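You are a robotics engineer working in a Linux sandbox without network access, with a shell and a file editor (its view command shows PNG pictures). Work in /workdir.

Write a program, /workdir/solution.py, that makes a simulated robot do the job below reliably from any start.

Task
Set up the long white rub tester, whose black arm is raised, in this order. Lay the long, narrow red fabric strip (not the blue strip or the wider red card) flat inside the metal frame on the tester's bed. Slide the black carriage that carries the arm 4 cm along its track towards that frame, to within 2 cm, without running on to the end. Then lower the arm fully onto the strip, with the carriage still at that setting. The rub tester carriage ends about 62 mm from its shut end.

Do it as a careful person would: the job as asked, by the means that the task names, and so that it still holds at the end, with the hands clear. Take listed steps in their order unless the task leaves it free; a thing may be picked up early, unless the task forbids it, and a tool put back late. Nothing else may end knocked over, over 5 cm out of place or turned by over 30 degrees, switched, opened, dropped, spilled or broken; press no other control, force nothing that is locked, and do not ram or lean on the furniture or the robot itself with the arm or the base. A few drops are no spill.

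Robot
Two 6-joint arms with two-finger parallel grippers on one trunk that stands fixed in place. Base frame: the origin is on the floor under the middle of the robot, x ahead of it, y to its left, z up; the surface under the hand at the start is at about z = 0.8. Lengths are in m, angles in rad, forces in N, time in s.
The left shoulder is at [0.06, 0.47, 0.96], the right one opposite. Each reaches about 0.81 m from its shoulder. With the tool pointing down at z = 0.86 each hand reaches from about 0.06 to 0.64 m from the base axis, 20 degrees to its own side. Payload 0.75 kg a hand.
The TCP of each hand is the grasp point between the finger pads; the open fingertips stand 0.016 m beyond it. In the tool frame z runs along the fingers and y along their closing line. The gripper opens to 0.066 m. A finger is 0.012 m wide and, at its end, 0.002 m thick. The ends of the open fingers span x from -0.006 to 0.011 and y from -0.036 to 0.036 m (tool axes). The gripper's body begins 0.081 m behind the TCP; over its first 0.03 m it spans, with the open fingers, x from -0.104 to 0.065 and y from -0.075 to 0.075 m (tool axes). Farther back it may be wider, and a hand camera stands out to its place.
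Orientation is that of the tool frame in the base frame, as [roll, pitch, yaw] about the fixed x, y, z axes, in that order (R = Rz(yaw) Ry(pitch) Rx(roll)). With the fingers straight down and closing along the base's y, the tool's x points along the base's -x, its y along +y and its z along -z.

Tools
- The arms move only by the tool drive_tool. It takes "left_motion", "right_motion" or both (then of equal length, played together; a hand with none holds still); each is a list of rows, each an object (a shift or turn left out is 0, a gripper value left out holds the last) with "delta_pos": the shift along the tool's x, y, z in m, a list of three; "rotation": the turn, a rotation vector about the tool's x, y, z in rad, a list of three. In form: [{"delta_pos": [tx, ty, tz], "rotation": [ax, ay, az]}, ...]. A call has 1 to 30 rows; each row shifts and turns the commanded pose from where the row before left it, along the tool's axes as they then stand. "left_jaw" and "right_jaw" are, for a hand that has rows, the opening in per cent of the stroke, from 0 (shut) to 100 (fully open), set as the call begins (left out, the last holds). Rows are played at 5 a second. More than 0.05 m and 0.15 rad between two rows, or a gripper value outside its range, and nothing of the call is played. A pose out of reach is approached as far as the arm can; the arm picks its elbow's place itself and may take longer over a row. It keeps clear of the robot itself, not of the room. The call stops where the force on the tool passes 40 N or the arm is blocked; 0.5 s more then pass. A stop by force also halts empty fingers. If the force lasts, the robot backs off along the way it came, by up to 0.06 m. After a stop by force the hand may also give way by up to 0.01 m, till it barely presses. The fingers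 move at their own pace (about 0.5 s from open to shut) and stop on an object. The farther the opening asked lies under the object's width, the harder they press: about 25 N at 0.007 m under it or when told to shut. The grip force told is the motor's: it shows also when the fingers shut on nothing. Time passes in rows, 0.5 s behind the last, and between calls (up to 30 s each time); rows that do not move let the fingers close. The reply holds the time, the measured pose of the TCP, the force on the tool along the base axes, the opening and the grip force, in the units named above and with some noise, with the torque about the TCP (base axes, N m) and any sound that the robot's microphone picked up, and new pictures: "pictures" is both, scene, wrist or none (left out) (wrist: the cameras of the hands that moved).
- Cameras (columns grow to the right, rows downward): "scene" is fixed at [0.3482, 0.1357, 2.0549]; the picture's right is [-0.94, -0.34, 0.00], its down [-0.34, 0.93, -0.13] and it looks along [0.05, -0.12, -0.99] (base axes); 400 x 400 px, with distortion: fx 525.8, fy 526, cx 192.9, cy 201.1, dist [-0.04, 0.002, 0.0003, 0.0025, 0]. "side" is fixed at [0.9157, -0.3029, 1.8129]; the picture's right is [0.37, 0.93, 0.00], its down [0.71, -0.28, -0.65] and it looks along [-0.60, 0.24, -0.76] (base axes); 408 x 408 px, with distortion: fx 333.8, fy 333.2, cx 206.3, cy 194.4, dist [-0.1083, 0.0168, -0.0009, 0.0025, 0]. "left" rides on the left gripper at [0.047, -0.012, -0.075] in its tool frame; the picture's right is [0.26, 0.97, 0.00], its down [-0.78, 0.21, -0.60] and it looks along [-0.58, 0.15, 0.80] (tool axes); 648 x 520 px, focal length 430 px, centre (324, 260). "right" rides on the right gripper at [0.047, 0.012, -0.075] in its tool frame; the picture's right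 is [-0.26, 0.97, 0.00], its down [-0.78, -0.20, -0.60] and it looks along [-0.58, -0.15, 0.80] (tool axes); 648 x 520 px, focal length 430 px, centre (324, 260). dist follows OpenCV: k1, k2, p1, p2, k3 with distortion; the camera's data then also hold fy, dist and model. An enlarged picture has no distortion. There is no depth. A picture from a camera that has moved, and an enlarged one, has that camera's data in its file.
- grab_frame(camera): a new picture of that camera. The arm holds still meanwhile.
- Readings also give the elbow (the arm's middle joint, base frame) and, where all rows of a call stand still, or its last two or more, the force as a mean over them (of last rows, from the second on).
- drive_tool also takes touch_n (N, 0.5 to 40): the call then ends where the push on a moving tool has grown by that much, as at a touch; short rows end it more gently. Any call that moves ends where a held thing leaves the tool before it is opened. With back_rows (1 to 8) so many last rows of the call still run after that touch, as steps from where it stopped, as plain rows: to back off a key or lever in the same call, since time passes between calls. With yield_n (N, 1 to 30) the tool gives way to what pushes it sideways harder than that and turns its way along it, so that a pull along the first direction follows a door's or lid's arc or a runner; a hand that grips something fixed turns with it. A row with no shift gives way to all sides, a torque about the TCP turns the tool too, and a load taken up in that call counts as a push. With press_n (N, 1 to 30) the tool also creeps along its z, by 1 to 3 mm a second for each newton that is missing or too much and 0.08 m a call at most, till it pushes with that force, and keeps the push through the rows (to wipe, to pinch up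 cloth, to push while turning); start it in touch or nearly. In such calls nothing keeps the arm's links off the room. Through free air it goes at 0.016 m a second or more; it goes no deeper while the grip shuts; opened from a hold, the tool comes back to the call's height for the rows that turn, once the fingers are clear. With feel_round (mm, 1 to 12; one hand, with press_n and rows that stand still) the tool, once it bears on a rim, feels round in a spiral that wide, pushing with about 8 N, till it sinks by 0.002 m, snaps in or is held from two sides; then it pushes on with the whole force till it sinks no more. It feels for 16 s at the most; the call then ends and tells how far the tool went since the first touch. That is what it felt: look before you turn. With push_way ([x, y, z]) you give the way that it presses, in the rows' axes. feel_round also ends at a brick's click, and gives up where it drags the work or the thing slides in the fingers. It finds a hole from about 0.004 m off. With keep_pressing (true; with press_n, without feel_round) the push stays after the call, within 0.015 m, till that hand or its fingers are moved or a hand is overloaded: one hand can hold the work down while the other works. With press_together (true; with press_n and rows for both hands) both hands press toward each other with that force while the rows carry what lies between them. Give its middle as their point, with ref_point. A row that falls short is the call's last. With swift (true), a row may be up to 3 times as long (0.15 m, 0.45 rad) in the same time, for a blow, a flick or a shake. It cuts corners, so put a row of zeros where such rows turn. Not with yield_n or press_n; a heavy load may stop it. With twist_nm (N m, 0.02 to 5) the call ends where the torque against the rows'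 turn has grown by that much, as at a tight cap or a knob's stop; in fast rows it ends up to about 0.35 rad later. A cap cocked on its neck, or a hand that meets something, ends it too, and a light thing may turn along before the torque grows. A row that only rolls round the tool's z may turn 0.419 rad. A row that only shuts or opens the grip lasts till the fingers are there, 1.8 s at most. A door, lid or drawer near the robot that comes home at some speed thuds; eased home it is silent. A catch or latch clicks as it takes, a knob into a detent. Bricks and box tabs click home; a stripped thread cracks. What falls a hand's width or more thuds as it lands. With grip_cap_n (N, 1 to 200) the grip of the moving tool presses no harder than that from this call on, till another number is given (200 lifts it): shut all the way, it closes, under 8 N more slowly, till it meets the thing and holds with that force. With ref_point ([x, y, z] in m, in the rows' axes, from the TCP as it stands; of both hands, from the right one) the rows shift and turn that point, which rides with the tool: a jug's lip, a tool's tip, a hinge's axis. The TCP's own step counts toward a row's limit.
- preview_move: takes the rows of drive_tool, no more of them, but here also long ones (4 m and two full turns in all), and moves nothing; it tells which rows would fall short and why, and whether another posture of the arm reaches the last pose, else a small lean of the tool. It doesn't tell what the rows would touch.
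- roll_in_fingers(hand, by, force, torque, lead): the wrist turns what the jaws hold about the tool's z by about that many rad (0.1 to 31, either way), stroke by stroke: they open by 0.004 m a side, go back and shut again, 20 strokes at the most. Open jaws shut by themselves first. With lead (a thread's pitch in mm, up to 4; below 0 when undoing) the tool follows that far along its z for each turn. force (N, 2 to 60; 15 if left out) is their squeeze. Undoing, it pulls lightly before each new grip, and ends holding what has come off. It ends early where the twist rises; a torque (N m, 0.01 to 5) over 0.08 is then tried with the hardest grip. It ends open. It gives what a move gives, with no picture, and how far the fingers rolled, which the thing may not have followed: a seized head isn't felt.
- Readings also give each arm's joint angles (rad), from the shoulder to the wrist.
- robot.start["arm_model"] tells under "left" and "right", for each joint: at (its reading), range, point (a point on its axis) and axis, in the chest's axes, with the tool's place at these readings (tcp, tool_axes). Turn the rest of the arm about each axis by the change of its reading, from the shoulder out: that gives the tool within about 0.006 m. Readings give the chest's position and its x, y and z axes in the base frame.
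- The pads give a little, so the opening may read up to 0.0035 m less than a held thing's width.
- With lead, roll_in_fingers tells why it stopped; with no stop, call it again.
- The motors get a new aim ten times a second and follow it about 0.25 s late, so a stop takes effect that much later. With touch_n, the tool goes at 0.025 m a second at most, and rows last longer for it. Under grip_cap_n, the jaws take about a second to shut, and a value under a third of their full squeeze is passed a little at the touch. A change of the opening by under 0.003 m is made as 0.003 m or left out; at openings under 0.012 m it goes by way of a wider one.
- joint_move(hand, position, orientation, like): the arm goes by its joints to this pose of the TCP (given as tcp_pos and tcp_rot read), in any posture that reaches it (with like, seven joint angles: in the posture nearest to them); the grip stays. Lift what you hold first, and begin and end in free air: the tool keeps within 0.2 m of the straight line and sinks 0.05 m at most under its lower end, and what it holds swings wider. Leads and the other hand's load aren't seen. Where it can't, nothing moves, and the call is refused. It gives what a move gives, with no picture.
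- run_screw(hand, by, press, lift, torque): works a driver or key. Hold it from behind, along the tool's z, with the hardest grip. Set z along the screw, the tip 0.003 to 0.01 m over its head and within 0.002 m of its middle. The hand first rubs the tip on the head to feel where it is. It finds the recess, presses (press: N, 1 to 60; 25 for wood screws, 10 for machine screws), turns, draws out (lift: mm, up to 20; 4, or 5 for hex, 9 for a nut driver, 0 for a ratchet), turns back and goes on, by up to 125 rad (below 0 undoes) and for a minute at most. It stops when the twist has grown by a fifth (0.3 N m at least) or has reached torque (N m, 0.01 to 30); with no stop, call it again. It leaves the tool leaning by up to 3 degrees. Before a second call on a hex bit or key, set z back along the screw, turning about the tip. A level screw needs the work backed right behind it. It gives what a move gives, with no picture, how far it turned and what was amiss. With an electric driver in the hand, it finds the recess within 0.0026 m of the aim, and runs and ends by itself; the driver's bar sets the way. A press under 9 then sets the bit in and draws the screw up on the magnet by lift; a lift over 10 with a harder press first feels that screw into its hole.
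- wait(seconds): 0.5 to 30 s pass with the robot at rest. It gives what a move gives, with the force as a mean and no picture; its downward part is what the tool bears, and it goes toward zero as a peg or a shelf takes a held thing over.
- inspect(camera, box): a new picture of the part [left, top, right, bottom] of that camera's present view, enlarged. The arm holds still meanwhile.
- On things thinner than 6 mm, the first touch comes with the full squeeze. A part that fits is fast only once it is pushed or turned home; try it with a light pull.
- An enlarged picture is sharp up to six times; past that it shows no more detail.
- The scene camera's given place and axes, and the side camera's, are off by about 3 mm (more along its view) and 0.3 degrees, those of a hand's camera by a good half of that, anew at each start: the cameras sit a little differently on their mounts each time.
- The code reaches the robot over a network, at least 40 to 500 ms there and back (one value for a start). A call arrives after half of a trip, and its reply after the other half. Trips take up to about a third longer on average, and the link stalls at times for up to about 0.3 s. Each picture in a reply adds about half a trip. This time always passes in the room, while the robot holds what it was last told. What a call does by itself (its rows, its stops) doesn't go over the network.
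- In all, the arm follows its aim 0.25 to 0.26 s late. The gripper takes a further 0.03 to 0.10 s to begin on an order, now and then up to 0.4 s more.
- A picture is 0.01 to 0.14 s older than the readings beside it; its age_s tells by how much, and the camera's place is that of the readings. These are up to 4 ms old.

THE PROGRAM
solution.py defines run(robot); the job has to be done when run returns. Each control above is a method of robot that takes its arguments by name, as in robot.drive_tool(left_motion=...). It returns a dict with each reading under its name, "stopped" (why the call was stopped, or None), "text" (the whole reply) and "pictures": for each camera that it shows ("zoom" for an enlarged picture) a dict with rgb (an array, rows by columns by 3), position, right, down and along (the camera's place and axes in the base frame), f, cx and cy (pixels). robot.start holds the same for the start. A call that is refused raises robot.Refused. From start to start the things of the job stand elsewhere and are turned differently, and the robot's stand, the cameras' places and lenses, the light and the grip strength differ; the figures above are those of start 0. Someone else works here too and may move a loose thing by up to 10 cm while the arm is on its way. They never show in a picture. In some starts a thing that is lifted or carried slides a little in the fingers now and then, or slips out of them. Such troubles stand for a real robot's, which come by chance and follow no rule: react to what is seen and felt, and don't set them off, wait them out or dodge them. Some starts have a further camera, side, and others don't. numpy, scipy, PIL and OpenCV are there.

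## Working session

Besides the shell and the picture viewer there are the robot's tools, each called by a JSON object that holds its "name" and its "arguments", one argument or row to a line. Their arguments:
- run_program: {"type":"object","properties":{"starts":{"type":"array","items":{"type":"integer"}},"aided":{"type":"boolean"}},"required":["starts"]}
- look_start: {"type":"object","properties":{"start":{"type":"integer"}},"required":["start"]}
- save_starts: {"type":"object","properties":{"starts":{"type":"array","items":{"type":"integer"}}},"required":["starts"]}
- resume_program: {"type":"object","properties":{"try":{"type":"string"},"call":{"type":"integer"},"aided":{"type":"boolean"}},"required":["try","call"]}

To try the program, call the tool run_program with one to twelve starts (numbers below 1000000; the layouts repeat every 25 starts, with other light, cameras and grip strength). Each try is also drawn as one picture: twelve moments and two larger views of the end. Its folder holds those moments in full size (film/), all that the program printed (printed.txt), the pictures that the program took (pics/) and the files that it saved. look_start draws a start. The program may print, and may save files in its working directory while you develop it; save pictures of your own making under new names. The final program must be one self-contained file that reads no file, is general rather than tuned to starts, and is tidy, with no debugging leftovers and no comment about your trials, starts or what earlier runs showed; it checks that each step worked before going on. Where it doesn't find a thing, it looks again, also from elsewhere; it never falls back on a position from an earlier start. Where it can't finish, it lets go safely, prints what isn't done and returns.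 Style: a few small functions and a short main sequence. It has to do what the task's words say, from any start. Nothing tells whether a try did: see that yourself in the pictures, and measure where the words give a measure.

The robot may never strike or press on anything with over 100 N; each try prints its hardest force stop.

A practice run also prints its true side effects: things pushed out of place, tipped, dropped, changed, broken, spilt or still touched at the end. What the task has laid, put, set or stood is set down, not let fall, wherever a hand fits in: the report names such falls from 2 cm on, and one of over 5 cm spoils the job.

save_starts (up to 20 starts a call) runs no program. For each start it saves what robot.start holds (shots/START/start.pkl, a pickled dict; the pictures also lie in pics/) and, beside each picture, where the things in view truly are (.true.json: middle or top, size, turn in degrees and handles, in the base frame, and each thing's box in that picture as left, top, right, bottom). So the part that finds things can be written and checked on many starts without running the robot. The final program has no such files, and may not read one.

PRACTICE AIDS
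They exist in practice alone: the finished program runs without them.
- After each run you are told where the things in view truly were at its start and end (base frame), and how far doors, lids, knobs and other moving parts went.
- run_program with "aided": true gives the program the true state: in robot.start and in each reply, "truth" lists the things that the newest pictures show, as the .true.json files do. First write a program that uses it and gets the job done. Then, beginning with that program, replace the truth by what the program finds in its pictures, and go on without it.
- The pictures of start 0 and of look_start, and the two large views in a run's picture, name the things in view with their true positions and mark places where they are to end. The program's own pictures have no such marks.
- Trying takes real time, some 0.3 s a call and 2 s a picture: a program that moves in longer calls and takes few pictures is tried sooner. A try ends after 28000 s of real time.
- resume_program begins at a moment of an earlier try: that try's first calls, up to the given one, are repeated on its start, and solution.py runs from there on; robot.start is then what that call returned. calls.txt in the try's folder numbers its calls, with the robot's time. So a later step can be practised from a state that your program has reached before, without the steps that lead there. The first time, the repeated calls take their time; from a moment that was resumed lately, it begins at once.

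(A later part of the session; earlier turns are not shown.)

{"name": "run_program", "arguments": {
  "starts": [70,71,72,73,74,75,76,77,78,79,80,81]
}}

```text
start 70: the program ran to its end; ended at 153 s after 92 calls; force stops 0; side effects: none; picture: runs/039_start70/film.png
truly, at the start (base frame, m): rub specimen middle [0.367, -0.223, 0.803], turned -90.0 degrees; rub tester bed top [0.55, -0.135, 0.862], turned -90.0 degrees; rub tester carriage middle [0.558, 0.271, 0.878], slid to 0.0216 (shut 0.0, open 0.102); rub tester arm middle [0.55, 0.132, 1.066], turned to 49.2 degrees (shut -1.0, open 50.0)
truly, at the end (base frame, m): rub specimen middle [0.55, -0.135, 0.865], turned -90.0 degrees; rub tester bed top [0.55, -0.135, 0.862], turned -90.0 degrees; rub tester carriage middle [0.558, 0.231, 0.878], slid to 0.0618 (shut 0.0, open 0.102); rub tester arm middle [0.55, 0.017, 0.904], turned to -0.1 degrees (shut -1.0, open 50.0)
truly, parts that move: rub tester carriage slides from 0 (shut) to 102 (open) mm: 21.6 at the start, 21.6 to 66 on the way, 61.8 at the end; rub tester arm turns from -1 (shut) to 50 (open) degrees: 49.2 at the start, -0.1 to 49.2 on the way, -0.1 at the end; eyelet press ram slides from 0 (shut) to 42 (open) mm: -0 at the start, -0 to -0 on the way, -0 at the end; rub tester crank turns from 0 (shut) to 360 (open) degrees: 55.1 at the start, 55.1 to 108.2 on the way, 103.9 at the end; needle detector sense dial turns from 0 (shut) to 60 (open) degrees: 0 at the start, 0 to 0 on the way, 0 at the end; rub tester counter zero button slides from 0 (shut) to 3 (open) mm: -0 at the start, -0 to -0 on the way, -0 at the end; colour meter read button slides from 0 (shut) to 3 (open) mm: -0 at the start, -0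 to -0 on the way, -0 at the end; colour meter power switch turns from -7 (shut) to 7 (open) degrees: -7 at the start, -7 to -7 on the way, -7 at the end
Done. The carriage stands at 62 mm.

start 71: the program ran to its end; ended at 261 s after 151 calls; force stops 0; side effects: none; picture: runs/039_start71/film.png
truly, at the start (base frame, m): rub specimen middle [0.409, -0.234, 0.803], turned 90.0 degrees; rub tester bed top [0.55, -0.135, 0.862], turned -90.0 degrees; rub tester carriage middle [0.558, 0.271, 0.878], slid to 0.0216 (shut 0.0, open 0.102); rub tester arm middle [0.55, 0.132, 1.066], turned to 49.2 degrees (shut -1.0, open 50.0)
truly, at the end (base frame, m): rub specimen middle [0.55, -0.136, 0.865], turned 90.0 degrees; rub tester bed top [0.55, -0.135, 0.862], turned -90.0 degrees; rub tester carriage middle [0.558, 0.229, 0.878], slid to 0.0637 (shut 0.0, open 0.102); rub tester arm middle [0.55, 0.015, 0.904], turned to -0.1 degrees (shut -1.0, open 50.0)
truly, parts that move: rub tester carriage slides from 0 (shut) to 102 (open) mm: 21.6 at the start, 21.6 to 69.6 on the way, 63.7 at the end; rub tester arm turns from -1 (shut) to 50 (open) degrees: 49.2 at the start, -0.1 to 49.2 on the way, -0.1 at the end; eyelet press ram slides from 0 (shut) to 42 (open) mm: -0 at the start, -0 to -0 on the way, -0 at the end; rub tester crank turns from 0 (shut) to 360 (open) degrees: 55.1 at the start, 55.1 to 112.3 on the way, 105.5 at the end; needle detector sense dial turns from 0 (shut) to 60 (open) degrees: 0 at the start, 0 to 0 on the way, 0 at the end; rub tester counter zero button slides from 0 (shut) to 3 (open) mm: -0 at the start, -0 to -0 on the way, -0 at the end; colour meter read button slides from 0 (shut) to 3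 (open) mm: -0 at the start, -0 to -0 on the way, -0 at the end; colour meter power switch turns from -7 (shut) to 7 (open) degrees: -7 at the start, -7 to -7 on the way, -7 at the end
Beginning lay_strip again: the hand's camera does not find it where it was
Beginning lay_strip again: the strip may be resting on the frame's rim
Done. The carriage stands at 65 mm.

start 72: the program ran to its end; ended at 216 s after 137 calls; force stops 0; side effects: none; picture: runs/039_start72/film.png
truly, at the start (base frame, m): rub specimen middle [0.405, -0.109, 0.803], turned -50.0 degrees; rub tester bed top [0.55, -0.135, 0.862], turned -90.0 degrees; rub tester carriage middle [0.558, 0.271, 0.878], slid to 0.0216 (shut 0.0, open 0.102); rub tester arm middle [0.55, 0.132, 1.066], turned to 49.2 degrees (shut -1.0, open 50.0)
truly, at the end (base frame, m): rub specimen middle [0.549, -0.134, 0.865], turned -90.0 degrees; rub tester bed top [0.55, -0.135, 0.862], turned -90.0 degrees; rub tester carriage middle [0.558, 0.229, 0.878], slid to 0.0633 (shut 0.0, open 0.102); rub tester arm middle [0.55, 0.016, 0.904], turned to -0.1 degrees (shut -1.0, open 50.0)
truly, parts that move: rub tester carriage slides from 0 (shut) to 102 (open) mm: 21.6 at the start, 21.6 to 63.5 on the way, 63.3 at the end; rub tester arm turns from -1 (shut) to 50 (open) degrees: 49.2 at the start, -0.1 to 49.2 on the way, -0.1 at the end; eyelet press ram slides from 0 (shut) to 42 (open) mm: -0 at the start, -0 to -0 on the way, -0 at the end; rub tester crank turns from 0 (shut) to 360 (open) degrees: 55.1 at the start, 55.1 to 105.1 on the way, 105.1 at the end; needle detector sense dial turns from 0 (shut) to 60 (open) degrees: 0 at the start, 0 to 0 on the way, 0 at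 the end; rub tester counter zero button slides from 0 (shut) to 3 (open) mm: -0 at the start, -0 to -0 on the way, -0 at the end; needle detector power switch turns from -7 (shut) to 7 (open) degrees: -7 at the start, -7 to -7 on the way, -7 at the end; plating gauge power switch turns from -7 (shut) to 7 (open) degrees: -7 at the start, -7 to -7 on the way, -7 at the end
Beginning lay_strip again: the strip may be resting on the frame's rim
Done. The carriage stands at 63 mm.

start 73: the program ran to its end; ended at 211 s after 102 calls; force stops 0; side effects: none; picture: runs/039_start73/film.png
truly, at the start (base frame, m): rub specimen middle [0.39, -0.063, 0.803], turned -132.0 degrees; rub tester bed top [0.55, -0.135, 0.862], turned -90.0 degrees; rub tester carriage middle [0.558, 0.271, 0.878], slid to 0.0216 (shut 0.0, open 0.102); rub tester arm middle [0.55, 0.132, 1.066], turned to 49.2 degrees (shut -1.0, open 50.0)
truly, at the end (base frame, m): rub specimen middle [0.55, -0.135, 0.865], turned -90.0 degrees; rub tester bed top [0.55, -0.135, 0.862], turned -90.0 degrees; rub tester carriage middle [0.558, 0.228, 0.878], slid to 0.0648 (shut 0.0, open 0.102); rub tester arm middle [0.55, 0.014, 0.904], turned to -0.1 degrees (shut -1.0, open 50.0)
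truly, parts that move: rub tester carriage slides from 0 (shut) to 102 (open) mm: 21.6 at the start, 21.6 to 64.8 on the way, 64.8 at the end; rub tester arm turns from -1 (shut) to 50 (open) degrees: 49.2 at the start, -0.1 to 49.5 on the way, -0.1 at the end; eyelet press ram slides from 0 (shut) to 42 (open) mm: -0 at the start, -0 to -0 on the way, -0 at the end; rub tester crank turns from 0 (shut) to 360 (open) degrees: 55.1 at the start, 55.1 to 106.8 on the way, 106.8 at the end; needle detector sense dial turns from 0 (shut) to 60 (open) degrees: 0 at the start, 0 to 0 on the way, 0 at the end; rub tester counter zero button slides from 0 (shut) to 3 (open) mm: -0 at the start, -0 to -0 on the way, -0 at the end; inspection bench second door turns from 0 (shut) to 100 (open) degrees: 0 at the start, 0 to 0 on the way, 0 at the end; colour meter read button slides from 0 (shut) to 3 (open) mm: -0 at the start, -0 to -0 on the way, -0 at the end
Done. The carriage stands at 65 mm.

start 74: the program ran to its end; ended at 196 s after 100 calls; force stops 0; side effects: none; picture: runs/039_start74/film.png
truly, at the start (base frame, m): rub specimen middle [0.423, -0.073, 0.803], turned 85.0 degrees; rub tester bed top [0.55, -0.135, 0.862], turned -90.0 degrees; rub tester carriage middle [0.558, 0.271, 0.878], slid to 0.0216 (shut 0.0, open 0.102); rub tester arm middle [0.55, 0.132, 1.066], turned to 49.2 degrees (shut -1.0, open 50.0)
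truly, at the end (base frame, m): rub specimen middle [0.55, -0.135, 0.865], turned 90.0 degrees; rub tester bed top [0.55, -0.135, 0.862], turned -90.0 degrees; rub tester carriage middle [0.558, 0.227, 0.878], slid to 0.0654 (shut 0.0, open 0.102); rub tester arm middle [0.55, 0.014, 0.904], turned to -0.1 degrees (shut -1.0, open 50.0)
truly, parts that move: rub tester carriage slides from 0 (shut) to 102 (open) mm: 21.6 at the start, 21.6 to 65.5 on the way, 65.4 at the end; rub tester arm turns from -1 (shut) to 50 (open) degrees: 49.2 at the start, -0.1 to 49.2 on the way, -0.1 at the end; eyelet press ram slides from 0 (shut) to 42 (open) mm: -0 at the start, -0 to -0 on the way, -0 at the end; rub tester crank turns from 0 (shut) to 360 (open) degrees: 55.1 at the start, 55.1 to 107.6 on the way, 107.6 at the end; needle detector sense dial turns from 0 (shut) to 60 (open) degrees: 0 at the start, 0 to 0 on the way, 0 at the end; rub tester counter zero button slides from 0 (shut) to 3 (open) mm: -0 at the start, -0 to -0 on the way, -0 at the end; colour meter read button slides from 0 (shut) to 3 (open) mm: -0 at the start, -0 to -0 on the way, -0 at the end; colour meter power switch turns from -7 (shut) to 7 (open) degrees: -7 at the start, -7 to -7 on the way, -7 at the end
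Done. The carriage stands at 65 mm.

start 75: the program ran to its end; ended at 145 s after 94 calls; force stops 0; side effects: none; picture: runs/039_start75/film.png
truly, at the start (base frame, m): rub specimen middle [0.39, -0.074, 0.803], turned 0.0 degrees; rub tester bed top [0.55, -0.135, 0.862], turned -90.0 degrees; rub tester carriage middle [0.558, 0.271, 0.878], slid to 0.0216 (shut 0.0, open 0.102); rub tester arm middle [0.55, 0.132, 1.066], turned to 49.2 degrees (shut -1.0, open 50.0); rub specimen middle [0.37, 0.238, 0.803], turned 90.0 degrees
truly, at the end (base frame, m): rub specimen middle [0.55, -0.135, 0.865], turned 90.0 degrees; rub tester bed top [0.55, -0.135, 0.862], turned -90.0 degrees; rub tester carriage middle [0.558, 0.23, 0.878], slid to 0.0628 (shut 0.0, open 0.102); rub tester arm middle [0.55, 0.016, 0.904], turned to -0.1 degrees (shut -1.0, open 50.0); rub specimen middle [0.37, 0.238, 0.803], turned 90.0 degrees
truly, parts that move: rub tester carriage slides from 0 (shut) to 102 (open) mm: 21.6 at the start, 21.6 to 66.6 on the way, 62.8 at the end; rub tester arm turns from -1 (shut) to 50 (open) degrees: 49.2 at the start, -0.1 to 49.2 on the way, -0.1 at the end; eyelet press ram slides from 0 (shut) to 42 (open) mm: -0 at the start, -0 to -0 on the way, -0 at the end; rub tester crank turns from 0 (shut) to 360 (open) degrees: 55.1 at the start, 55.1 to 108.7 on the way, 104.5 at the end; needle detector sense dial turns from 0 (shut) to 60 (open) degrees: 0 at the start, 0 to 0 on the way, 0 at the end; rub tester counter zero button slides from 0 (shut) to 3 (open) mm: -0 at the start, -0 to -0 on the way, -0 at the end; needle detector power switch turns from -7 (shut) to 7 (open) degrees: -7 at the start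, -7 to -7 on the way, -7 at the end; colour meter read button slides from 0 (shut) to 3 (open) mm: -0 at the start, -0 to -0 on the way, -0 at the end
Done. The carriage stands at 62 mm.

start 76: the program ran to its end; ended at 219 s after 127 calls; force stops 0; side effects: none; picture: runs/039_start76/film.png
truly, at the start (base frame, m): rub specimen middle [0.352, -0.139, 0.803], turned -79.0 degrees; rub tester bed top [0.55, -0.135, 0.862], turned -90.0 degrees; rub tester carriage middle [0.558, 0.271, 0.878], slid to 0.0216 (shut 0.0, open 0.102); rub tester arm middle [0.55, 0.132, 1.066], turned to 49.2 degrees (shut -1.0, open 50.0)
truly, at the end (base frame, m): rub specimen middle [0.55, -0.134, 0.865], turned -90.0 degrees; rub tester bed top [0.55, -0.135, 0.862], turned -90.0 degrees; rub tester carriage middle [0.558, 0.227, 0.878], slid to 0.065 (shut 0.0, open 0.102); rub tester arm middle [0.55, 0.014, 0.904], turned to -0.1 degrees (shut -1.0, open 50.0)
truly, parts that move: rub tester carriage slides from 0 (shut) to 102 (open) mm: 21.6 at the start, 21.6 to 71.5 on the way, 65 at the end; rub tester arm turns from -1 (shut) to 50 (open) degrees: 49.2 at the start, -0.1 to 49.2 on the way, -0.1 at the end; eyelet press ram slides from 0 (shut) to 42 (open) mm: -0 at the start, -0 to -0 on the way, -0 at the end; rub tester crank turns from 0 (shut) to 360 (open) degrees: 55.1 at the start, 55.1 to 114.7 on the way, 107.1 at the end; needle detector sense dial turns from 0 (shut) to 60 (open) degrees: 0 at the start, 0 to 0 on the way, 0 at the end; rub tester counter zero button slides from 0 (shut) to 3 (open) mm: -0 at the start, -0 to -0 on the way, -0 at the end; colour meter read button slides from 0 (shut) to 3 (open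) mm: -0 at the start, -0 to -0 on the way, -0 at the end; colour meter power switch turns from -7 (shut) to 7 (open) degrees: -7 at the start, -7 to -7 on the way, -7 at the end
Beginning lay_strip again: stopped in row 4 (right hand): the held thing left the tool; the commanded pose is now the measured one
Done. The carriage stands at 66 mm.

start 77: the program ran to its end; ended at 195 s after 113 calls; force stops 0; side effects: none; picture: runs/039_start77/film.png
truly, at the start (base frame, m): rub specimen middle [0.377, -0.124, 0.803], turned 62.0 degrees; rub tester bed top [0.55, -0.135, 0.862], turned -90.0 degrees; rub tester carriage middle [0.558, 0.271, 0.878], slid to 0.0216 (shut 0.0, open 0.102); rub tester arm middle [0.55, 0.132, 1.066], turned to 49.2 degrees (shut -1.0, open 50.0)
truly, at the end (base frame, m): rub specimen middle [0.55, -0.134, 0.865], turned 90.0 degrees; rub tester bed top [0.55, -0.135, 0.862], turned -90.0 degrees; rub tester carriage middle [0.558, 0.229, 0.878], slid to 0.0637 (shut 0.0, open 0.102); rub tester arm middle [0.55, 0.015, 0.904], turned to -0.1 degrees (shut -1.0, open 50.0)
truly, parts that move: rub tester carriage slides from 0 (shut) to 102 (open) mm: 21.6 at the start, 21.6 to 63.9 on the way, 63.7 at the end; rub tester arm turns from -1 (shut) to 50 (open) degrees: 49.2 at the start, -0.1 to 49.2 on the way, -0.1 at the end; eyelet press ram slides from 0 (shut) to 42 (open) mm: -0 at the start, -0 to -0 on the way, -0 at the end; rub tester crank turns from 0 (shut) to 360 (open) degrees: 55.1 at the start, 55.1 to 105.5 on the way, 105.5 at the end; needle detector sense dial turns from 0 (shut) to 60 (open) degrees: 0 at the start, 0 to 0 on the way, 0 at the end; rub tester counter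 zero button slides from 0 (shut) to 3 (open) mm: -0 at the start, -0 to -0 on the way, -0 at the end; needle detector power switch turns from -7 (shut) to 7 (open) degrees: -7 at the start, -7 to -7 on the way, -7 at the end; plating gauge power switch turns from -7 (shut) to 7 (open) degrees: -7 at the start, -7 to -7 on the way, -7 at the end
Beginning lay_strip again: stopped in row 6 (right hand): the held thing left the tool; the commanded pose is now the measured one
Done. The carriage stands at 65 mm.

start 78: the program ran to its end; ended at 179 s after 100 calls; force stops 0; side effects: none; picture: runs/039_start78/film.png
truly, at the start (base frame, m): rub specimen middle [0.378, -0.199, 0.803], turned -165.0 degrees; rub tester bed top [0.55, -0.135, 0.862], turned -90.0 degrees; rub tester carriage middle [0.558, 0.271, 0.878], slid to 0.0216 (shut 0.0, open 0.102); rub tester arm middle [0.55, 0.132, 1.066], turned to 49.2 degrees (shut -1.0, open 50.0)
truly, at the end (base frame, m): rub specimen middle [0.55, -0.135, 0.865], turned -90.0 degrees; rub tester bed top [0.55, -0.135, 0.862], turned -90.0 degrees; rub tester carriage middle [0.558, 0.227, 0.878], slid to 0.0652 (shut 0.0, open 0.102); rub tester arm middle [0.55, 0.014, 0.904], turned to -0.1 degrees (shut -1.0, open 50.0)
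truly, parts that move: rub tester carriage slides from 0 (shut) to 102 (open) mm: 21.6 at the start, 21.6 to 65.3 on the way, 65.2 at the end; rub tester arm turns from -1 (shut) to 50 (open) degrees: 49.2 at the start, -0.1 to 49.2 on the way, -0.1 at the end; eyelet press ram slides from 0 (shut) to 42 (open) mm: -0 at the start, -0 to -0 on the way, -0 at the end; rub tester crank turns from 0 (shut) to 360 (open) degrees: 55.1 at the start, 55.1 to 107.3 on the way, 107.3 at the end; needle detector sense dial turns from 0 (shut) to 60 (open) degrees: 0 at the start, 0 to 0 on the way, 0 at the end; rub tester counter zero button slides from 0 (shut) to 3 (open) mm: -0 at the start, -0 to -0 on the way, -0 at the end; colour meter read button slides from 0 (shut) to 3 (open) mm: -0 at the start, -0 to -0 on the way, -0 at the end; colour meter power switch turns from -7 (shut) to 7 (open) degrees: -7 at the start, -7 to -7 on the way, -7 at the end
Done. The carriage stands at 66 mm.

start 79: the program ran to its end; ended at 201 s after 114 calls; force stops 0; side effects: none; picture: runs/039_start79/film.png
truly, at the start (base frame, m): rub specimen middle [0.402, -0.171, 0.803], turned 65.0 degrees; rub tester bed top [0.55, -0.135, 0.862], turned -90.0 degrees; rub tester carriage middle [0.558, 0.271, 0.878], slid to 0.0216 (shut 0.0, open 0.102); rub tester arm middle [0.55, 0.132, 1.066], turned to 49.2 degrees (shut -1.0, open 50.0)
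truly, at the end (base frame, m): rub specimen middle [0.55, -0.135, 0.865], turned 90.0 degrees; rub tester bed top [0.55, -0.135, 0.862], turned -90.0 degrees; rub tester carriage middle [0.558, 0.229, 0.878], slid to 0.0637 (shut 0.0, open 0.102); rub tester arm middle [0.55, 0.015, 0.904], turned to -0.1 degrees (shut -1.0, open 50.0)
truly, parts that move: rub tester carriage slides from 0 (shut) to 102 (open) mm: 21.6 at the start, 21.6 to 63.8 on the way, 63.7 at the end; rub tester arm turns from -1 (shut) to 50 (open) degrees: 49.2 at the start, -0.1 to 49.2 on the way, -0.1 at the end; eyelet press ram slides from 0 (shut) to 42 (open) mm: -0 at the start, -0 to -0 on the way, -0 at the end; rub tester crank turns from 0 (shut) to 360 (open) degrees: 55.1 at the start, 55.1 to 105.5 on the way, 105.5 at the end; needle detector sense dial turns from 0 (shut) to 60 (open) degrees: 0 at the start, 0 to 0 on the way, 0 at the end; rub tester counter zero button slides from 0 (shut) to 3 (open) mm: -0 at the start, -0 to -0 on the way, -0 at the end; colour meter read button slides from 0 (shut) to 3 (open) mm: -0 at the start, -0 to -0 on the way, -0 at the end; needle detector power switch turns from -7 (shut) to 7 (open) degrees: -7 at the start, -7 to -7 on the way, -7 at the end
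Beginning lay_strip again: the hand's camera does not find it where it was
Done. The carriage stands at 64 mm.

start 80: the program ran to its end; ended at 185 s after 104 calls; force stops 0; side effects: none; picture: runs/039_start80/film.png
truly, at the start (base frame, m): rub specimen middle [0.335, -0.147, 0.803], turned 76.0 degrees; rub tester bed top [0.55, -0.135, 0.862], turned -90.0 degrees; rub tester carriage middle [0.558, 0.271, 0.878], slid to 0.0216 (shut 0.0, open 0.102); rub tester arm middle [0.55, 0.132, 1.066], turned to 49.2 degrees (shut -1.0, open 50.0)
truly, at the end (base frame, m): rub specimen middle [0.55, -0.134, 0.865], turned 90.0 degrees; rub tester bed top [0.55, -0.135, 0.862], turned -90.0 degrees; rub tester carriage middle [0.558, 0.229, 0.878], slid to 0.0633 (shut 0.0, open 0.102); rub tester arm middle [0.55, 0.016, 0.904], turned to -0.1 degrees (shut -1.0, open 50.0)
truly, parts that move: rub tester carriage slides from 0 (shut) to 102 (open) mm: 21.6 at the start, 21.6 to 63.4 on the way, 63.3 at the end; rub tester arm turns from -1 (shut) to 50 (open) degrees: 49.2 at the start, -0.1 to 49.2 on the way, -0.1 at the end; eyelet press ram slides from 0 (shut) to 42 (open) mm: -0 at the start, -0 to -0 on the way, -0 at the end; rub tester crank turns from 0 (shut) to 360 (open) degrees: 55.1 at the start, 55.1 to 105 on the way, 105 at the end; needle detector sense dial turns from 0 (shut) to 60 (open) degrees: 0 at the start, 0 to 0 on the way, 0 at the end; rub tester counter zero button slides from 0 (shut) to 3 (open) mm: -0 at the start, -0 to -0 on the way, -0 at the end; colour meter read button slides from 0 (shut) to 3 (open) mm: -0 at the start, -0 to -0 on the way, -0 at the end; colour meter power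 switch turns from -7 (shut) to 7 (open) degrees: -7 at the start, -7 to -7 on the way, -7 at the end
Done. The carriage stands at 64 mm.

start 81: the program ran to its end; ended at 227 s after 123 calls; force stops 0; side effects: none; picture: runs/039_start81/film.png
truly, at the start (base frame, m): rub specimen middle [0.363, -0.157, 0.803], turned 79.0 degrees; rub tester bed top [0.55, -0.135, 0.862], turned -90.0 degrees; rub tester carriage middle [0.558, 0.271, 0.878], slid to 0.0216 (shut 0.0, open 0.102); rub tester arm middle [0.55, 0.132, 1.066], turned to 49.2 degrees (shut -1.0, open 50.0)
truly, at the end (base frame, m): rub specimen middle [0.551, -0.135, 0.865], turned 90.0 degrees; rub tester bed top [0.55, -0.135, 0.862], turned -90.0 degrees; rub tester carriage middle [0.558, 0.229, 0.878], slid to 0.0634 (shut 0.0, open 0.102); rub tester arm middle [0.55, 0.016, 0.904], turned to -0.1 degrees (shut -1.0, open 50.0)
truly, parts that move: rub tester carriage slides from 0 (shut) to 102 (open) mm: 21.6 at the start, 21.6 to 65 on the way, 63.4 at the end; rub tester arm turns from -1 (shut) to 50 (open) degrees: 49.2 at the start, -0.1 to 49.5 on the way, -0.1 at the end; eyelet press ram slides from 0 (shut) to 42 (open) mm: -0 at the start, -0 to -0 on the way, -0 at the end; rub tester crank turns from 0 (shut) to 360 (open) degrees: 55.1 at the start, 55.1 to 106.8 on the way, 105.2 at the end; needle detector sense dial turns from 0 (shut) to 60 (open) degrees: 0 at the start, 0 to 0 on the way, 0 at the end; rub tester counter zero button slides from 0 (shut) to 3 (open) mm: -0 at the start, -0 to -0 on the way, -0 at the end; colour meter read button slides from 0 (shut) to 3 (open) mm: -0 at the start, -0 to -0 on the way, -0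 at the end; colour meter power switch turns from -7 (shut) to 7 (open) degrees: -7 at the start, -7 to -7 on the way, -7 at the end
Beginning lay_strip again: stopped in row 5 (right hand): the held thing left the tool; the commanded pose is now the measured one
Done. The carriage stands at 64 mm.
```

View /workdir/runs/039_start81/film.png

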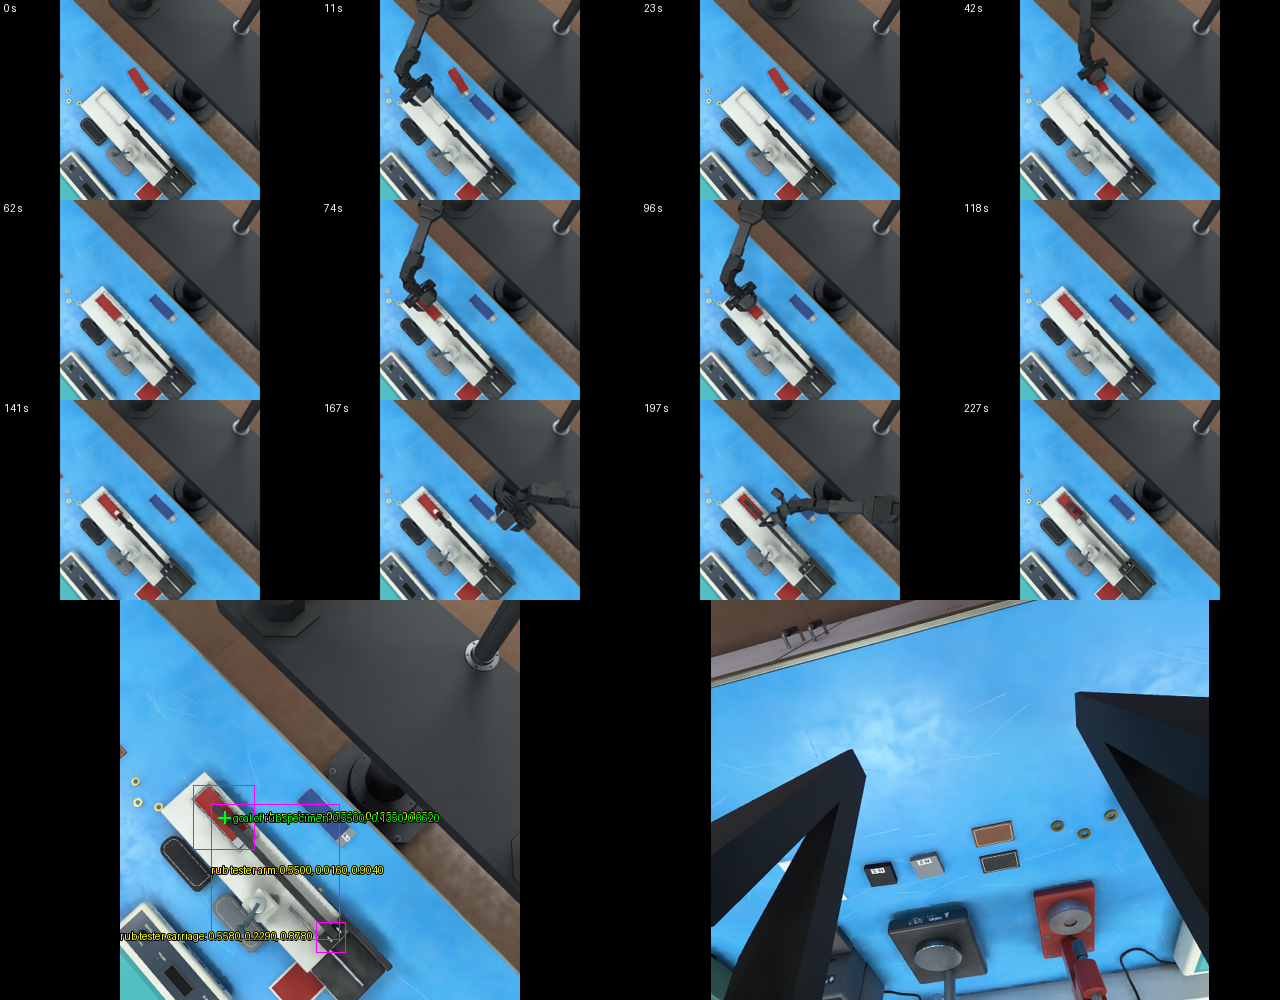

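{"name": "run_program", "arguments": {
  "starts": [82,83,84,85,86,87,88,89,90,91,92,93]
}}

```text
start 82: the program ran to its end; ended at 226 s after 145 calls; force stops 0; side effects: none; picture: runs/040_start82/film.png
truly, at the start (base frame, m): rub specimen middle [0.414, -0.038, 0.803], turned 43.0 degrees; rub tester bed top [0.55, -0.135, 0.862], turned -90.0 degrees; rub tester carriage middle [0.558, 0.271, 0.878], slid to 0.0216 (shut 0.0, open 0.102); rub tester arm middle [0.55, 0.132, 1.066], turned to 49.2 degrees (shut -1.0, open 50.0)
truly, at the end (base frame, m): rub specimen middle [0.549, -0.136, 0.865], turned 90.0 degrees; rub tester bed top [0.55, -0.135, 0.862], turned -90.0 degrees; rub tester carriage middle [0.558, 0.23, 0.878], slid to 0.0629 (shut 0.0, open 0.102); rub tester arm middle [0.55, 0.016, 0.904], turned to -0.1 degrees (shut -1.0, open 50.0)
truly, parts that move: rub tester carriage slides from 0 (shut) to 102 (open) mm: 21.6 at the start, 21.6 to 65.7 on the way, 62.9 at the end; rub tester arm turns from -1 (shut) to 50 (open) degrees: 49.2 at the start, -0.1 to 49.2 on the way, -0.1 at the end; eyelet press ram slides from 0 (shut) to 42 (open) mm: -0 at the start, -0 to -0 on the way, -0 at the end; rub tester crank turns from 0 (shut) to 360 (open) degrees: 55.1 at the start, 55.1 to 107.6 on the way, 104.6 at the end; needle detector sense dial turns from 0 (shut) to 60 (open) degrees: 0 at the start, 0 to 0 on the way, 0 at the end; rub tester counter zero button slides from 0 (shut) to 3 (open) mm: -0 at the start, -0 to -0 on the way, -0 at the end; needle detector power switch turns from -7 (shut) to 7 (open) degrees: -7 at the start, -7 to -7 on the way, -7 at the end; plating gauge power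 switch turns from -7 (shut) to 7 (open) degrees: -7 at the start, -7 to -7 on the way, -7 at the end
Beginning lay_strip again: the hand's camera does not find it where it was
Beginning lay_strip again: the strip may be resting on the frame's rim
Done. The carriage stands at 62 mm.

start 83: the program ran to its end; ended at 168 s after 104 calls; force stops 0; side effects: none; picture: runs/040_start83/film.png
truly, at the start (base frame, m): rub specimen middle [0.36, -0.059, 0.803], turned 46.0 degrees; rub tester bed top [0.55, -0.135, 0.862], turned -90.0 degrees; rub tester carriage middle [0.558, 0.271, 0.878], slid to 0.0216 (shut 0.0, open 0.102); rub tester arm middle [0.55, 0.132, 1.066], turned to 49.2 degrees (shut -1.0, open 50.0)
truly, at the end (base frame, m): rub specimen middle [0.55, -0.135, 0.865], turned 90.0 degrees; rub tester bed top [0.55, -0.135, 0.862], turned -90.0 degrees; rub tester carriage middle [0.558, 0.226, 0.878], slid to 0.0668 (shut 0.0, open 0.102); rub tester arm middle [0.55, 0.012, 0.904], turned to -0.1 degrees (shut -1.0, open 50.0)
truly, parts that move: rub tester carriage slides from 0 (shut) to 102 (open) mm: 21.6 at the start, 21.6 to 66.9 on the way, 66.8 at the end; rub tester arm turns from -1 (shut) to 50 (open) degrees: 49.2 at the start, -0.1 to 49.6 on the way, -0.1 at the end; eyelet press ram slides from 0 (shut) to 42 (open) mm: -0 at the start, -0 to -0 on the way, -0 at the end; rub tester crank turns from 0 (shut) to 360 (open) degrees: 55.1 at the start, 55.1 to 109.3 on the way, 109.3 at the end; needle detector sense dial turns from 0 (shut) to 60 (open) degrees: 0 at the start, 0 to 0 on the way, 0 at the end; rub tester counter zero button slides from 0 (shut) to 3 (open) mm: -0 at the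 start, -0 to -0 on the way, -0 at the end; inspection bench second door turns from 0 (shut) to 100 (open) degrees: 0 at the start, 0 to 0 on the way, 0 at the end; colour meter read button slides from 0 (shut) to 3 (open) mm: -0 at the start, -0 to -0 on the way, -0 at the end
Done. The carriage stands at 67 mm.

start 84: the program ran to its end; ended at 199 s after 121 calls; force stops 0; side effects: none; picture: runs/040_start84/film.png
truly, at the start (base frame, m): rub specimen middle [0.416, -0.171, 0.803], turned -47.0 degrees; rub tester bed top [0.55, -0.135, 0.862], turned -90.0 degrees; rub tester carriage middle [0.558, 0.271, 0.878], slid to 0.0216 (shut 0.0, open 0.102); rub tester arm middle [0.55, 0.132, 1.066], turned to 49.2 degrees (shut -1.0, open 50.0)
truly, at the end (base frame, m): rub specimen middle [0.55, -0.134, 0.865], turned 90.0 degrees; rub tester bed top [0.55, -0.135, 0.862], turned -90.0 degrees; rub tester carriage middle [0.558, 0.23, 0.878], slid to 0.0627 (shut 0.0, open 0.102); rub tester arm middle [0.55, 0.016, 0.904], turned to -0.1 degrees (shut -1.0, open 50.0)
truly, parts that move: rub tester carriage slides from 0 (shut) to 102 (open) mm: 21.6 at the start, 21.6 to 64.2 on the way, 62.7 at the end; rub tester arm turns from -1 (shut) to 50 (open) degrees: 49.2 at the start, -0.1 to 49.7 on the way, -0.1 at the end; eyelet press ram slides from 0 (shut) to 42 (open) mm: -0 at the start, -0 to -0 on the way, -0 at the end; rub tester crank turns from 0 (shut) to 360 (open) degrees: 55.1 at the start, 55.1 to 106.4 on the way, 104.3 at the end; needle detector sense dial turns from 0 (shut) to 60 (open) degrees: 0 at the start, 0 to 0 on the way, 0 at the end; rub tester counter zero button slides from 0 (shut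) to 3 (open) mm: -0 at the start, -0 to -0 on the way, -0 at the end; colour meter read button slides from 0 (shut) to 3 (open) mm: -0 at the start, -0 to -0 on the way, -0 at the end; colour meter power switch turns from -7 (shut) to 7 (open) degrees: -7 at the start, -7 to -7 on the way, -7 at the end
Beginning lay_strip again: stopped in row 4 (right hand): the held thing left the tool; the commanded pose is now the measured one
Done. The carriage stands at 63 mm.

start 85: the program ran to its end; ended at 194 s after 100 calls; force stops 0; side effects: none; picture: runs/040_start85/film.png
truly, at the start (base frame, m): rub specimen middle [0.399, -0.148, 0.803], turned 0.0 degrees; rub tester bed top [0.55, -0.135, 0.862], turned -90.0 degrees; rub tester carriage middle [0.558, 0.271, 0.878], slid to 0.0216 (shut 0.0, open 0.102); rub tester arm middle [0.55, 0.132, 1.066], turned to 49.2 degrees (shut -1.0, open 50.0)
truly, at the end (base frame, m): rub specimen middle [0.55, -0.136, 0.865], turned 90.0 degrees; rub tester bed top [0.55, -0.135, 0.862], turned -90.0 degrees; rub tester carriage middle [0.558, 0.228, 0.878], slid to 0.0643 (shut 0.0, open 0.102); rub tester arm middle [0.55, 0.015, 0.904], turned to -0.1 degrees (shut -1.0, open 50.0)
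truly, parts that move: rub tester carriage slides from 0 (shut) to 102 (open) mm: 21.6 at the start, 21.6 to 70.3 on the way, 64.3 at the end; rub tester arm turns from -1 (shut) to 50 (open) degrees: 49.2 at the start, -0.1 to 49.8 on the way, -0.1 at the end; eyelet press ram slides from 0 (shut) to 42 (open) mm: -0 at the start, -0 to -0 on the way, -0 at the end; rub tester crank turns from 0 (shut) to 360 (open) degrees: 55.1 at the start, 55.1 to 113.1 on the way, 106.3 at the end; needle detector sense dial turns from 0 (shut) to 60 (open) degrees: 0 at the start, 0 to 0 on the way, 0 at the end; rub tester counter zero button slides from 0 (shut) to 3 (open) mm: -0 at the start, -0 to -0 on the way, -0 at the end; colour meter read button slides from 0 (shut) to 3 (open) mm: -0 at the start, -0 to -0 on the way, -0 at the end; colour meter power switch turns from -7 (shut) to 7 (open) degrees: -7 at the start, -7 to -7 on the way, -7 at the end
Done. The carriage stands at 63 mm.

start 86: the program ran to its end; ended at 179 s after 102 calls; force stops 0; side effects: none; picture: runs/040_start86/film.png
truly, at the start (base frame, m): rub specimen middle [0.375, -0.093, 0.803], turned 165.0 degrees; rub tester bed top [0.55, -0.135, 0.862], turned -90.0 degrees; rub tester carriage middle [0.558, 0.271, 0.878], slid to 0.0216 (shut 0.0, open 0.102); rub tester arm middle [0.55, 0.132, 1.066], turned to 49.2 degrees (shut -1.0, open 50.0); rub specimen middle [0.37, 0.254, 0.803], turned 90.0 degrees
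truly, at the end (base frame, m): rub specimen middle [0.55, -0.135, 0.865], turned -90.0 degrees; rub tester bed top [0.55, -0.135, 0.862], turned -90.0 degrees; rub tester carriage middle [0.558, 0.228, 0.878], slid to 0.064 (shut 0.0, open 0.102); rub tester arm middle [0.55, 0.015, 0.904], turned to -0.1 degrees (shut -1.0, open 50.0); rub specimen middle [0.37, 0.254, 0.803], turned 90.0 degrees
truly, parts that move: rub tester carriage slides from 0 (shut) to 102 (open) mm: 21.6 at the start, 21.6 to 65.2 on the way, 64 at the end; rub tester arm turns from -1 (shut) to 50 (open) degrees: 49.2 at the start, -0.1 to 49.3 on the way, -0.1 at the end; eyelet press ram slides from 0 (shut) to 42 (open) mm: -0 at the start, -0 to -0 on the way, -0 at the end; rub tester crank turns from 0 (shut) to 360 (open) degrees: 55.1 at the start, 55.1 to 107 on the way, 105.9 at the end; needle detector sense dial turns from 0 (shut) to 60 (open) degrees: 0 at the start, 0 to 0 on the way, 0 at the end; rub tester counter zero button slides from 0 (shut) to 3 (open) mm: -0 at the start, -0 to -0 on the way, -0 at the end; colour meter read button slides from 0 (shut) to 3 (open) mm: -0 at the start, -0 to -0 on the way, -0 at the end; colour meter power switch turns from -7 (shut) to 7 (open) degrees: -7 at the start, -7 to -7 on the way, -7 at the end
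Done. The carriage stands at 64 mm.

start 87: the program ran to its end; ended at 232 s after 137 calls; force stops 0; side effects: none; picture: runs/040_start87/film.png
truly, at the start (base frame, m): rub specimen middle [0.414, 0.06, 0.803], turned 47.0 degrees; rub tester bed top [0.55, -0.085, 0.862], turned -90.0 degrees; rub tester carriage middle [0.558, 0.321, 0.878], slid to 0.0216 (shut 0.0, open 0.102); rub tester arm middle [0.55, 0.182, 1.066], turned to 49.2 degrees (shut -1.0, open 50.0); rub specimen middle [0.37, 0.358, 0.803], turned 90.0 degrees
truly, at the end (base frame, m): rub specimen middle [0.55, -0.085, 0.865], turned 90.0 degrees; rub tester bed top [0.55, -0.085, 0.862], turned -90.0 degrees; rub tester carriage middle [0.558, 0.28, 0.878], slid to 0.0629 (shut 0.0, open 0.102); rub tester arm middle [0.55, 0.066, 0.904], turned to -0.1 degrees (shut -1.0, open 50.0); rub specimen middle [0.37, 0.358, 0.803], turned 90.0 degrees
truly, parts that move: rub tester carriage slides from 0 (shut) to 102 (open) mm: 21.6 at the start, 21.6 to 64.2 on the way, 62.9 at the end; rub tester arm turns from -1 (shut) to 50 (open) degrees: 49.2 at the start, -0.1 to 49.6 on the way, -0.1 at the end; eyelet press ram slides from 0 (shut) to 42 (open) mm: -0 at the start, -0 to -0 on the way, -0 at the end; rub tester crank turns from 0 (shut) to 360 (open) degrees: 55.1 at the start, 55.1 to 106.9 on the way, 104.6 at the end; needle detector sense dial turns from 0 (shut) to 60 (open) degrees: 0 at the start, 0 to 0 on the way, 0 at the end; rub tester counter zero button slides from 0 (shut) to 3 (open) mm: -0 at the start, -0 to -0 on the way, -0 at the end; inspection bench second door turns from 0 (shut) to 100 (open) degrees: 0 at the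 start, 0 to 0 on the way, 0 at the end; colour meter read button slides from 0 (shut) to 3 (open) mm: -0 at the start, -0 to -0 on the way, -0 at the end
Beginning lay_strip again: the strip may be resting on the frame's rim
Done. The carriage stands at 64 mm.

start 88: the program ran to its end; ended at 220 s after 151 calls; force stops 0; side effects: none; picture: runs/040_start88/film.png
truly, at the start (base frame, m): rub specimen middle [0.381, -0.231, 0.803], turned -13.0 degrees; rub tester bed top [0.55, -0.135, 0.862], turned -90.0 degrees; rub tester carriage middle [0.558, 0.271, 0.878], slid to 0.0216 (shut 0.0, open 0.102); rub tester arm middle [0.55, 0.132, 1.066], turned to 49.2 degrees (shut -1.0, open 50.0)
truly, at the end (base frame, m): rub specimen middle [0.55, -0.134, 0.865], turned 90.0 degrees; rub tester bed top [0.55, -0.135, 0.862], turned -90.0 degrees; rub tester carriage middle [0.558, 0.228, 0.878], slid to 0.0647 (shut 0.0, open 0.102); rub tester arm middle [0.55, 0.014, 0.904], turned to -0.1 degrees (shut -1.0, open 50.0)
truly, parts that move: rub tester carriage slides from 0 (shut) to 102 (open) mm: 21.6 at the start, 21.6 to 70.3 on the way, 64.7 at the end; rub tester arm turns from -1 (shut) to 50 (open) degrees: 49.2 at the start, -0.1 to 49.2 on the way, -0.1 at the end; eyelet press ram slides from 0 (shut) to 42 (open) mm: -0 at the start, -0 to -0 on the way, -0 at the end; rub tester crank turns from 0 (shut) to 360 (open) degrees: 55.1 at the start, 55.1 to 113.4 on the way, 107.2 at the end; needle detector sense dial turns from 0 (shut) to 60 (open) degrees: 0 at the start, 0 to 0 on the way, 0 at the end; rub tester counter zero button slides from 0 (shut) to 3 (open) mm: -0 at the start, -0 to -0 on the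 way, -0 at the end; colour meter read button slides from 0 (shut) to 3 (open) mm: -0 at the start, -0 to -0 on the way, -0 at the end; colour meter power switch turns from -7 (shut) to 7 (open) degrees: -7 at the start, -7 to -7 on the way, -7 at the end
Beginning lay_strip again: the strip may be resting on the frame's rim
Done. The carriage stands at 64 mm.

start 89: the program ran to its end; ended at 189 s after 103 calls; force stops 0; side effects: none; picture: runs/040_start89/film.png
truly, at the start (base frame, m): rub specimen middle [0.414, -0.12, 0.803], turned 47.0 degrees; rub tester bed top [0.55, -0.135, 0.862], turned -90.0 degrees; rub tester carriage middle [0.558, 0.271, 0.878], slid to 0.0216 (shut 0.0, open 0.102); rub tester arm middle [0.55, 0.132, 1.066], turned to 49.2 degrees (shut -1.0, open 50.0); rub specimen middle [0.37, 0.236, 0.803], turned 90.0 degrees
truly, at the end (base frame, m): rub specimen middle [0.55, -0.136, 0.865], turned 90.0 degrees; rub tester bed top [0.55, -0.135, 0.862], turned -90.0 degrees; rub tester carriage middle [0.558, 0.225, 0.878], slid to 0.0675 (shut 0.0, open 0.102); rub tester arm middle [0.55, 0.011, 0.904], turned to -0.1 degrees (shut -1.0, open 50.0); rub specimen middle [0.37, 0.236, 0.803], turned 90.0 degrees
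truly, parts that move: rub tester carriage slides from 0 (shut) to 102 (open) mm: 21.6 at the start, 21.6 to 67.6 on the way, 67.5 at the end; rub tester arm turns from -1 (shut) to 50 (open) degrees: 49.2 at the start, -0.1 to 49.6 on the way, -0.1 at the end; eyelet press ram slides from 0 (shut) to 42 (open) mm: -0 at the start, -0 to -0 on the way, -0 at the end; rub tester crank turns from 0 (shut) to 360 (open) degrees: 55.1 at the start, 55.1 to 110.1 on the way, 110.1 at the end; needle detector sense dial turns from 0 (shut) to 60 (open) degrees: 0 at the start, 0 to 0 on the way, 0 at the end; rub tester counter zero button slides from 0 (shut) to 3 (open) mm: -0 at the start, -0 to -0 on the way, -0 at the end; needle detector power switch turns from -7 (shut) to 7 (open) degrees: -7 at the start, -7 to -7 on the way, -7 at the end; colour meter read button slides from 0 (shut) to 3 (open) mm: -0 at the start, -0 to -0 on the way, -0 at the end
Done. The carriage stands at 67 mm.

start 90: the program ran to its end; ended at 156 s after 91 calls; force stops 0; side effects: none; picture: runs/040_start90/film.png
truly, at the start (base frame, m): rub specimen middle [0.401, -0.143, 0.803], turned 60.0 degrees; rub tester bed top [0.55, -0.135, 0.862], turned -90.0 degrees; rub tester carriage middle [0.558, 0.271, 0.878], slid to 0.0216 (shut 0.0, open 0.102); rub tester arm middle [0.55, 0.132, 1.066], turned to 49.2 degrees (shut -1.0, open 50.0)
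truly, at the end (base frame, m): rub specimen middle [0.55, -0.135, 0.865], turned 90.0 degrees; rub tester bed top [0.55, -0.135, 0.862], turned -90.0 degrees; rub tester carriage middle [0.558, 0.226, 0.878], slid to 0.0662 (shut 0.0, open 0.102); rub tester arm middle [0.55, 0.013, 0.904], turned to -0.1 degrees (shut -1.0, open 50.0)
truly, parts that move: rub tester carriage slides from 0 (shut) to 102 (open) mm: 21.6 at the start, 21.6 to 66.4 on the way, 66.2 at the end; rub tester arm turns from -1 (shut) to 50 (open) degrees: 49.2 at the start, -0.1 to 49.2 on the way, -0.1 at the end; eyelet press ram slides from 0 (shut) to 42 (open) mm: -0 at the start, -0 to -0 on the way, -0 at the end; rub tester crank turns from 0 (shut) to 360 (open) degrees: 55.1 at the start, 55.1 to 108.5 on the way, 108.5 at the end; needle detector sense dial turns from 0 (shut) to 60 (open) degrees: 0 at the start, 0 to 0 on the way, 0 at the end; rub tester counter zero button slides from 0 (shut) to 3 (open) mm: -0 at the start, -0 to -0 on the way, -0 at the end; colour meter read button slides from 0 (shut) to 3 (open) mm: -0 at the start, -0 to -0 on the way, -0 at the end; colour meter power switch turns from -7 (shut) to 7 (open) degrees: -7 at the start, -7 to -7 on the way, -7 at the end
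Done. The carriage stands at 66 mm.

start 91: the program ran to its end; ended at 168 s after 100 calls; force stops 0; side effects: none; picture: runs/040_start91/film.png
truly, at the start (base frame, m): rub specimen middle [0.401, -0.249, 0.803], turned -104.0 degrees; rub tester bed top [0.55, -0.135, 0.862], turned -90.0 degrees; rub tester carriage middle [0.558, 0.271, 0.878], slid to 0.0216 (shut 0.0, open 0.102); rub tester arm middle [0.55, 0.132, 1.066], turned to 49.2 degrees (shut -1.0, open 50.0)
truly, at the end (base frame, m): rub specimen middle [0.55, -0.134, 0.865], turned -90.0 degrees; rub tester bed top [0.55, -0.135, 0.862], turned -90.0 degrees; rub tester carriage middle [0.558, 0.231, 0.878], slid to 0.0611 (shut 0.0, open 0.102); rub tester arm middle [0.55, 0.018, 0.904], turned to -0.1 degrees (shut -1.0, open 50.0)
truly, parts that move: rub tester carriage slides from 0 (shut) to 102 (open) mm: 21.6 at the start, 21.6 to 64 on the way, 61.1 at the end; rub tester arm turns from -1 (shut) to 50 (open) degrees: 49.2 at the start, -0.1 to 49.2 on the way, -0.1 at the end; eyelet press ram slides from 0 (shut) to 42 (open) mm: -0 at the start, -0 to -0 on the way, -0 at the end; rub tester crank turns from 0 (shut) to 360 (open) degrees: 55.1 at the start, 55.1 to 105.8 on the way, 102.5 at the end; needle detector sense dial turns from 0 (shut) to 60 (open) degrees: 0 at the start, 0 to 0 on the way, 0 at the end; rub tester counter zero button slides from 0 (shut) to 3 (open) mm: -0 at the start, -0 to -0 on the way, -0 at the end; colour meter read button slides from 0 (shut) to 3 (open) mm: -0 at the start, -0 to -0 on the way, -0 at the end; colour meter power switch turns from -7 (shut) to 7 (open) degrees: -7 at the start, -7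 to -7 on the way, -7 at the end
Done. The carriage stands at 62 mm.

start 92: the program ran to its end; ended at 170 s after 101 calls; force stops 0; side effects: none; picture: runs/040_start92/film.png
truly, at the start (base frame, m): rub specimen middle [0.36, -0.093, 0.803], turned -124.0 degrees; rub tester bed top [0.55, -0.135, 0.862], turned -90.0 degrees; rub tester carriage middle [0.558, 0.271, 0.878], slid to 0.0216 (shut 0.0, open 0.102); rub tester arm middle [0.55, 0.132, 1.066], turned to 49.2 degrees (shut -1.0, open 50.0)
truly, at the end (base frame, m): rub specimen middle [0.55, -0.135, 0.865], turned -90.0 degrees; rub tester bed top [0.55, -0.135, 0.862], turned -90.0 degrees; rub tester carriage middle [0.558, 0.231, 0.878], slid to 0.0615 (shut 0.0, open 0.102); rub tester arm middle [0.55, 0.018, 0.904], turned to -0.1 degrees (shut -1.0, open 50.0)
truly, parts that move: rub tester carriage slides from 0 (shut) to 102 (open) mm: 21.6 at the start, 21.6 to 64.8 on the way, 61.5 at the end; rub tester arm turns from -1 (shut) to 50 (open) degrees: 49.2 at the start, -0.1 to 49.2 on the way, -0.1 at the end; eyelet press ram slides from 0 (shut) to 42 (open) mm: -0 at the start, -0 to -0 on the way, -0 at the end; rub tester crank turns from 0 (shut) to 360 (open) degrees: 55.1 at the start, 55.1 to 106.5 on the way, 102.9 at the end; needle detector sense dial turns from 0 (shut) to 60 (open) degrees: 0 at the start, 0 to 0 on the way, 0 at the end; rub tester counter zero button slides from 0 (shut) to 3 (open) mm: -0 at the start, -0 to -0 on the way, -0 at the end; needle detector power switch turns from -7 (shut) to 7 (open) degrees: -7 at the start, -7 to -7 on the way, -7 at the end; plating gauge power switch turns from -7 (shut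) to 7 (open) degrees: -7 at the start, -7 to -7 on the way, -7 at the end
Done. The carriage stands at 61 mm.

start 93: the program ran to its end; ended at 262 s after 140 calls; force stops 0; side effects: none; picture: runs/040_start93/film.png
truly, at the start (base frame, m): rub specimen middle [0.365, -0.026, 0.803], turned 92.0 degrees; rub tester bed top [0.55, -0.135, 0.862], turned -90.0 degrees; rub tester carriage middle [0.558, 0.271, 0.878], slid to 0.0216 (shut 0.0, open 0.102); rub tester arm middle [0.55, 0.132, 1.066], turned to 49.2 degrees (shut -1.0, open 50.0)
truly, at the end (base frame, m): rub specimen middle [0.55, -0.136, 0.865], turned 90.0 degrees; rub tester bed top [0.55, -0.135, 0.862], turned -90.0 degrees; rub tester carriage middle [0.558, 0.23, 0.878], slid to 0.063 (shut 0.0, open 0.102); rub tester arm middle [0.55, 0.016, 0.904], turned to -0.1 degrees (shut -1.0, open 50.0)
truly, parts that move: rub tester carriage slides from 0 (shut) to 102 (open) mm: 21.6 at the start, 21.6 to 64.1 on the way, 63 at the end; rub tester arm turns from -1 (shut) to 50 (open) degrees: 49.2 at the start, -0.1 to 49.2 on the way, -0.1 at the end; eyelet press ram slides from 0 (shut) to 42 (open) mm: -0 at the start, -0 to -0 on the way, -0 at the end; rub tester crank turns from 0 (shut) to 360 (open) degrees: 55.1 at the start, 55.1 to 106.1 on the way, 104.7 at the end; needle detector sense dial turns from 0 (shut) to 60 (open) degrees: 0 at the start, 0 to 0 on the way, 0 at the end; rub tester counter zero button slides from 0 (shut) to 3 (open) mm: -0 at the start, -0 to -0 on the way, -0 at the end; colour meter power switch turns from -7 (shut) to 7 (open) degrees: -7 at the start, -7 to -7 on the way, -7 at the end; needle detector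 power switch turns from -7 (shut) to 7 (open) degrees: -7 at the start, -7 to -7 on the way, -7 at the end
Beginning lay_strip again: the strip may be resting on the frame's rim
Done. The carriage stands at 63 mm.
```

```bash
cd /workdir; md5sum solution.py runs/039_start70/solution.py runs/040_start93/solution.py; for k in "left the tool" "resting on" "does not find" "^Done" "Not done"; do echo "$k: $(grep -l "$k" runs/039_*/printed.txt runs/040_*/printed.txt | wc -l)"; done; grep -nE "open\(|pickle|truth|imwrite" solution.py
```

```text
a41a6206f668be43dd8e5f9f68c56462  solution.py
a41a6206f668be43dd8e5f9f68c56462  runs/039_start70/solution.py
a41a6206f668be43dd8e5f9f68c56462  runs/040_start93/solution.py
left the tool: 4
resting on: 6
does not find: 3
^Done: 24
Not done: 0
```

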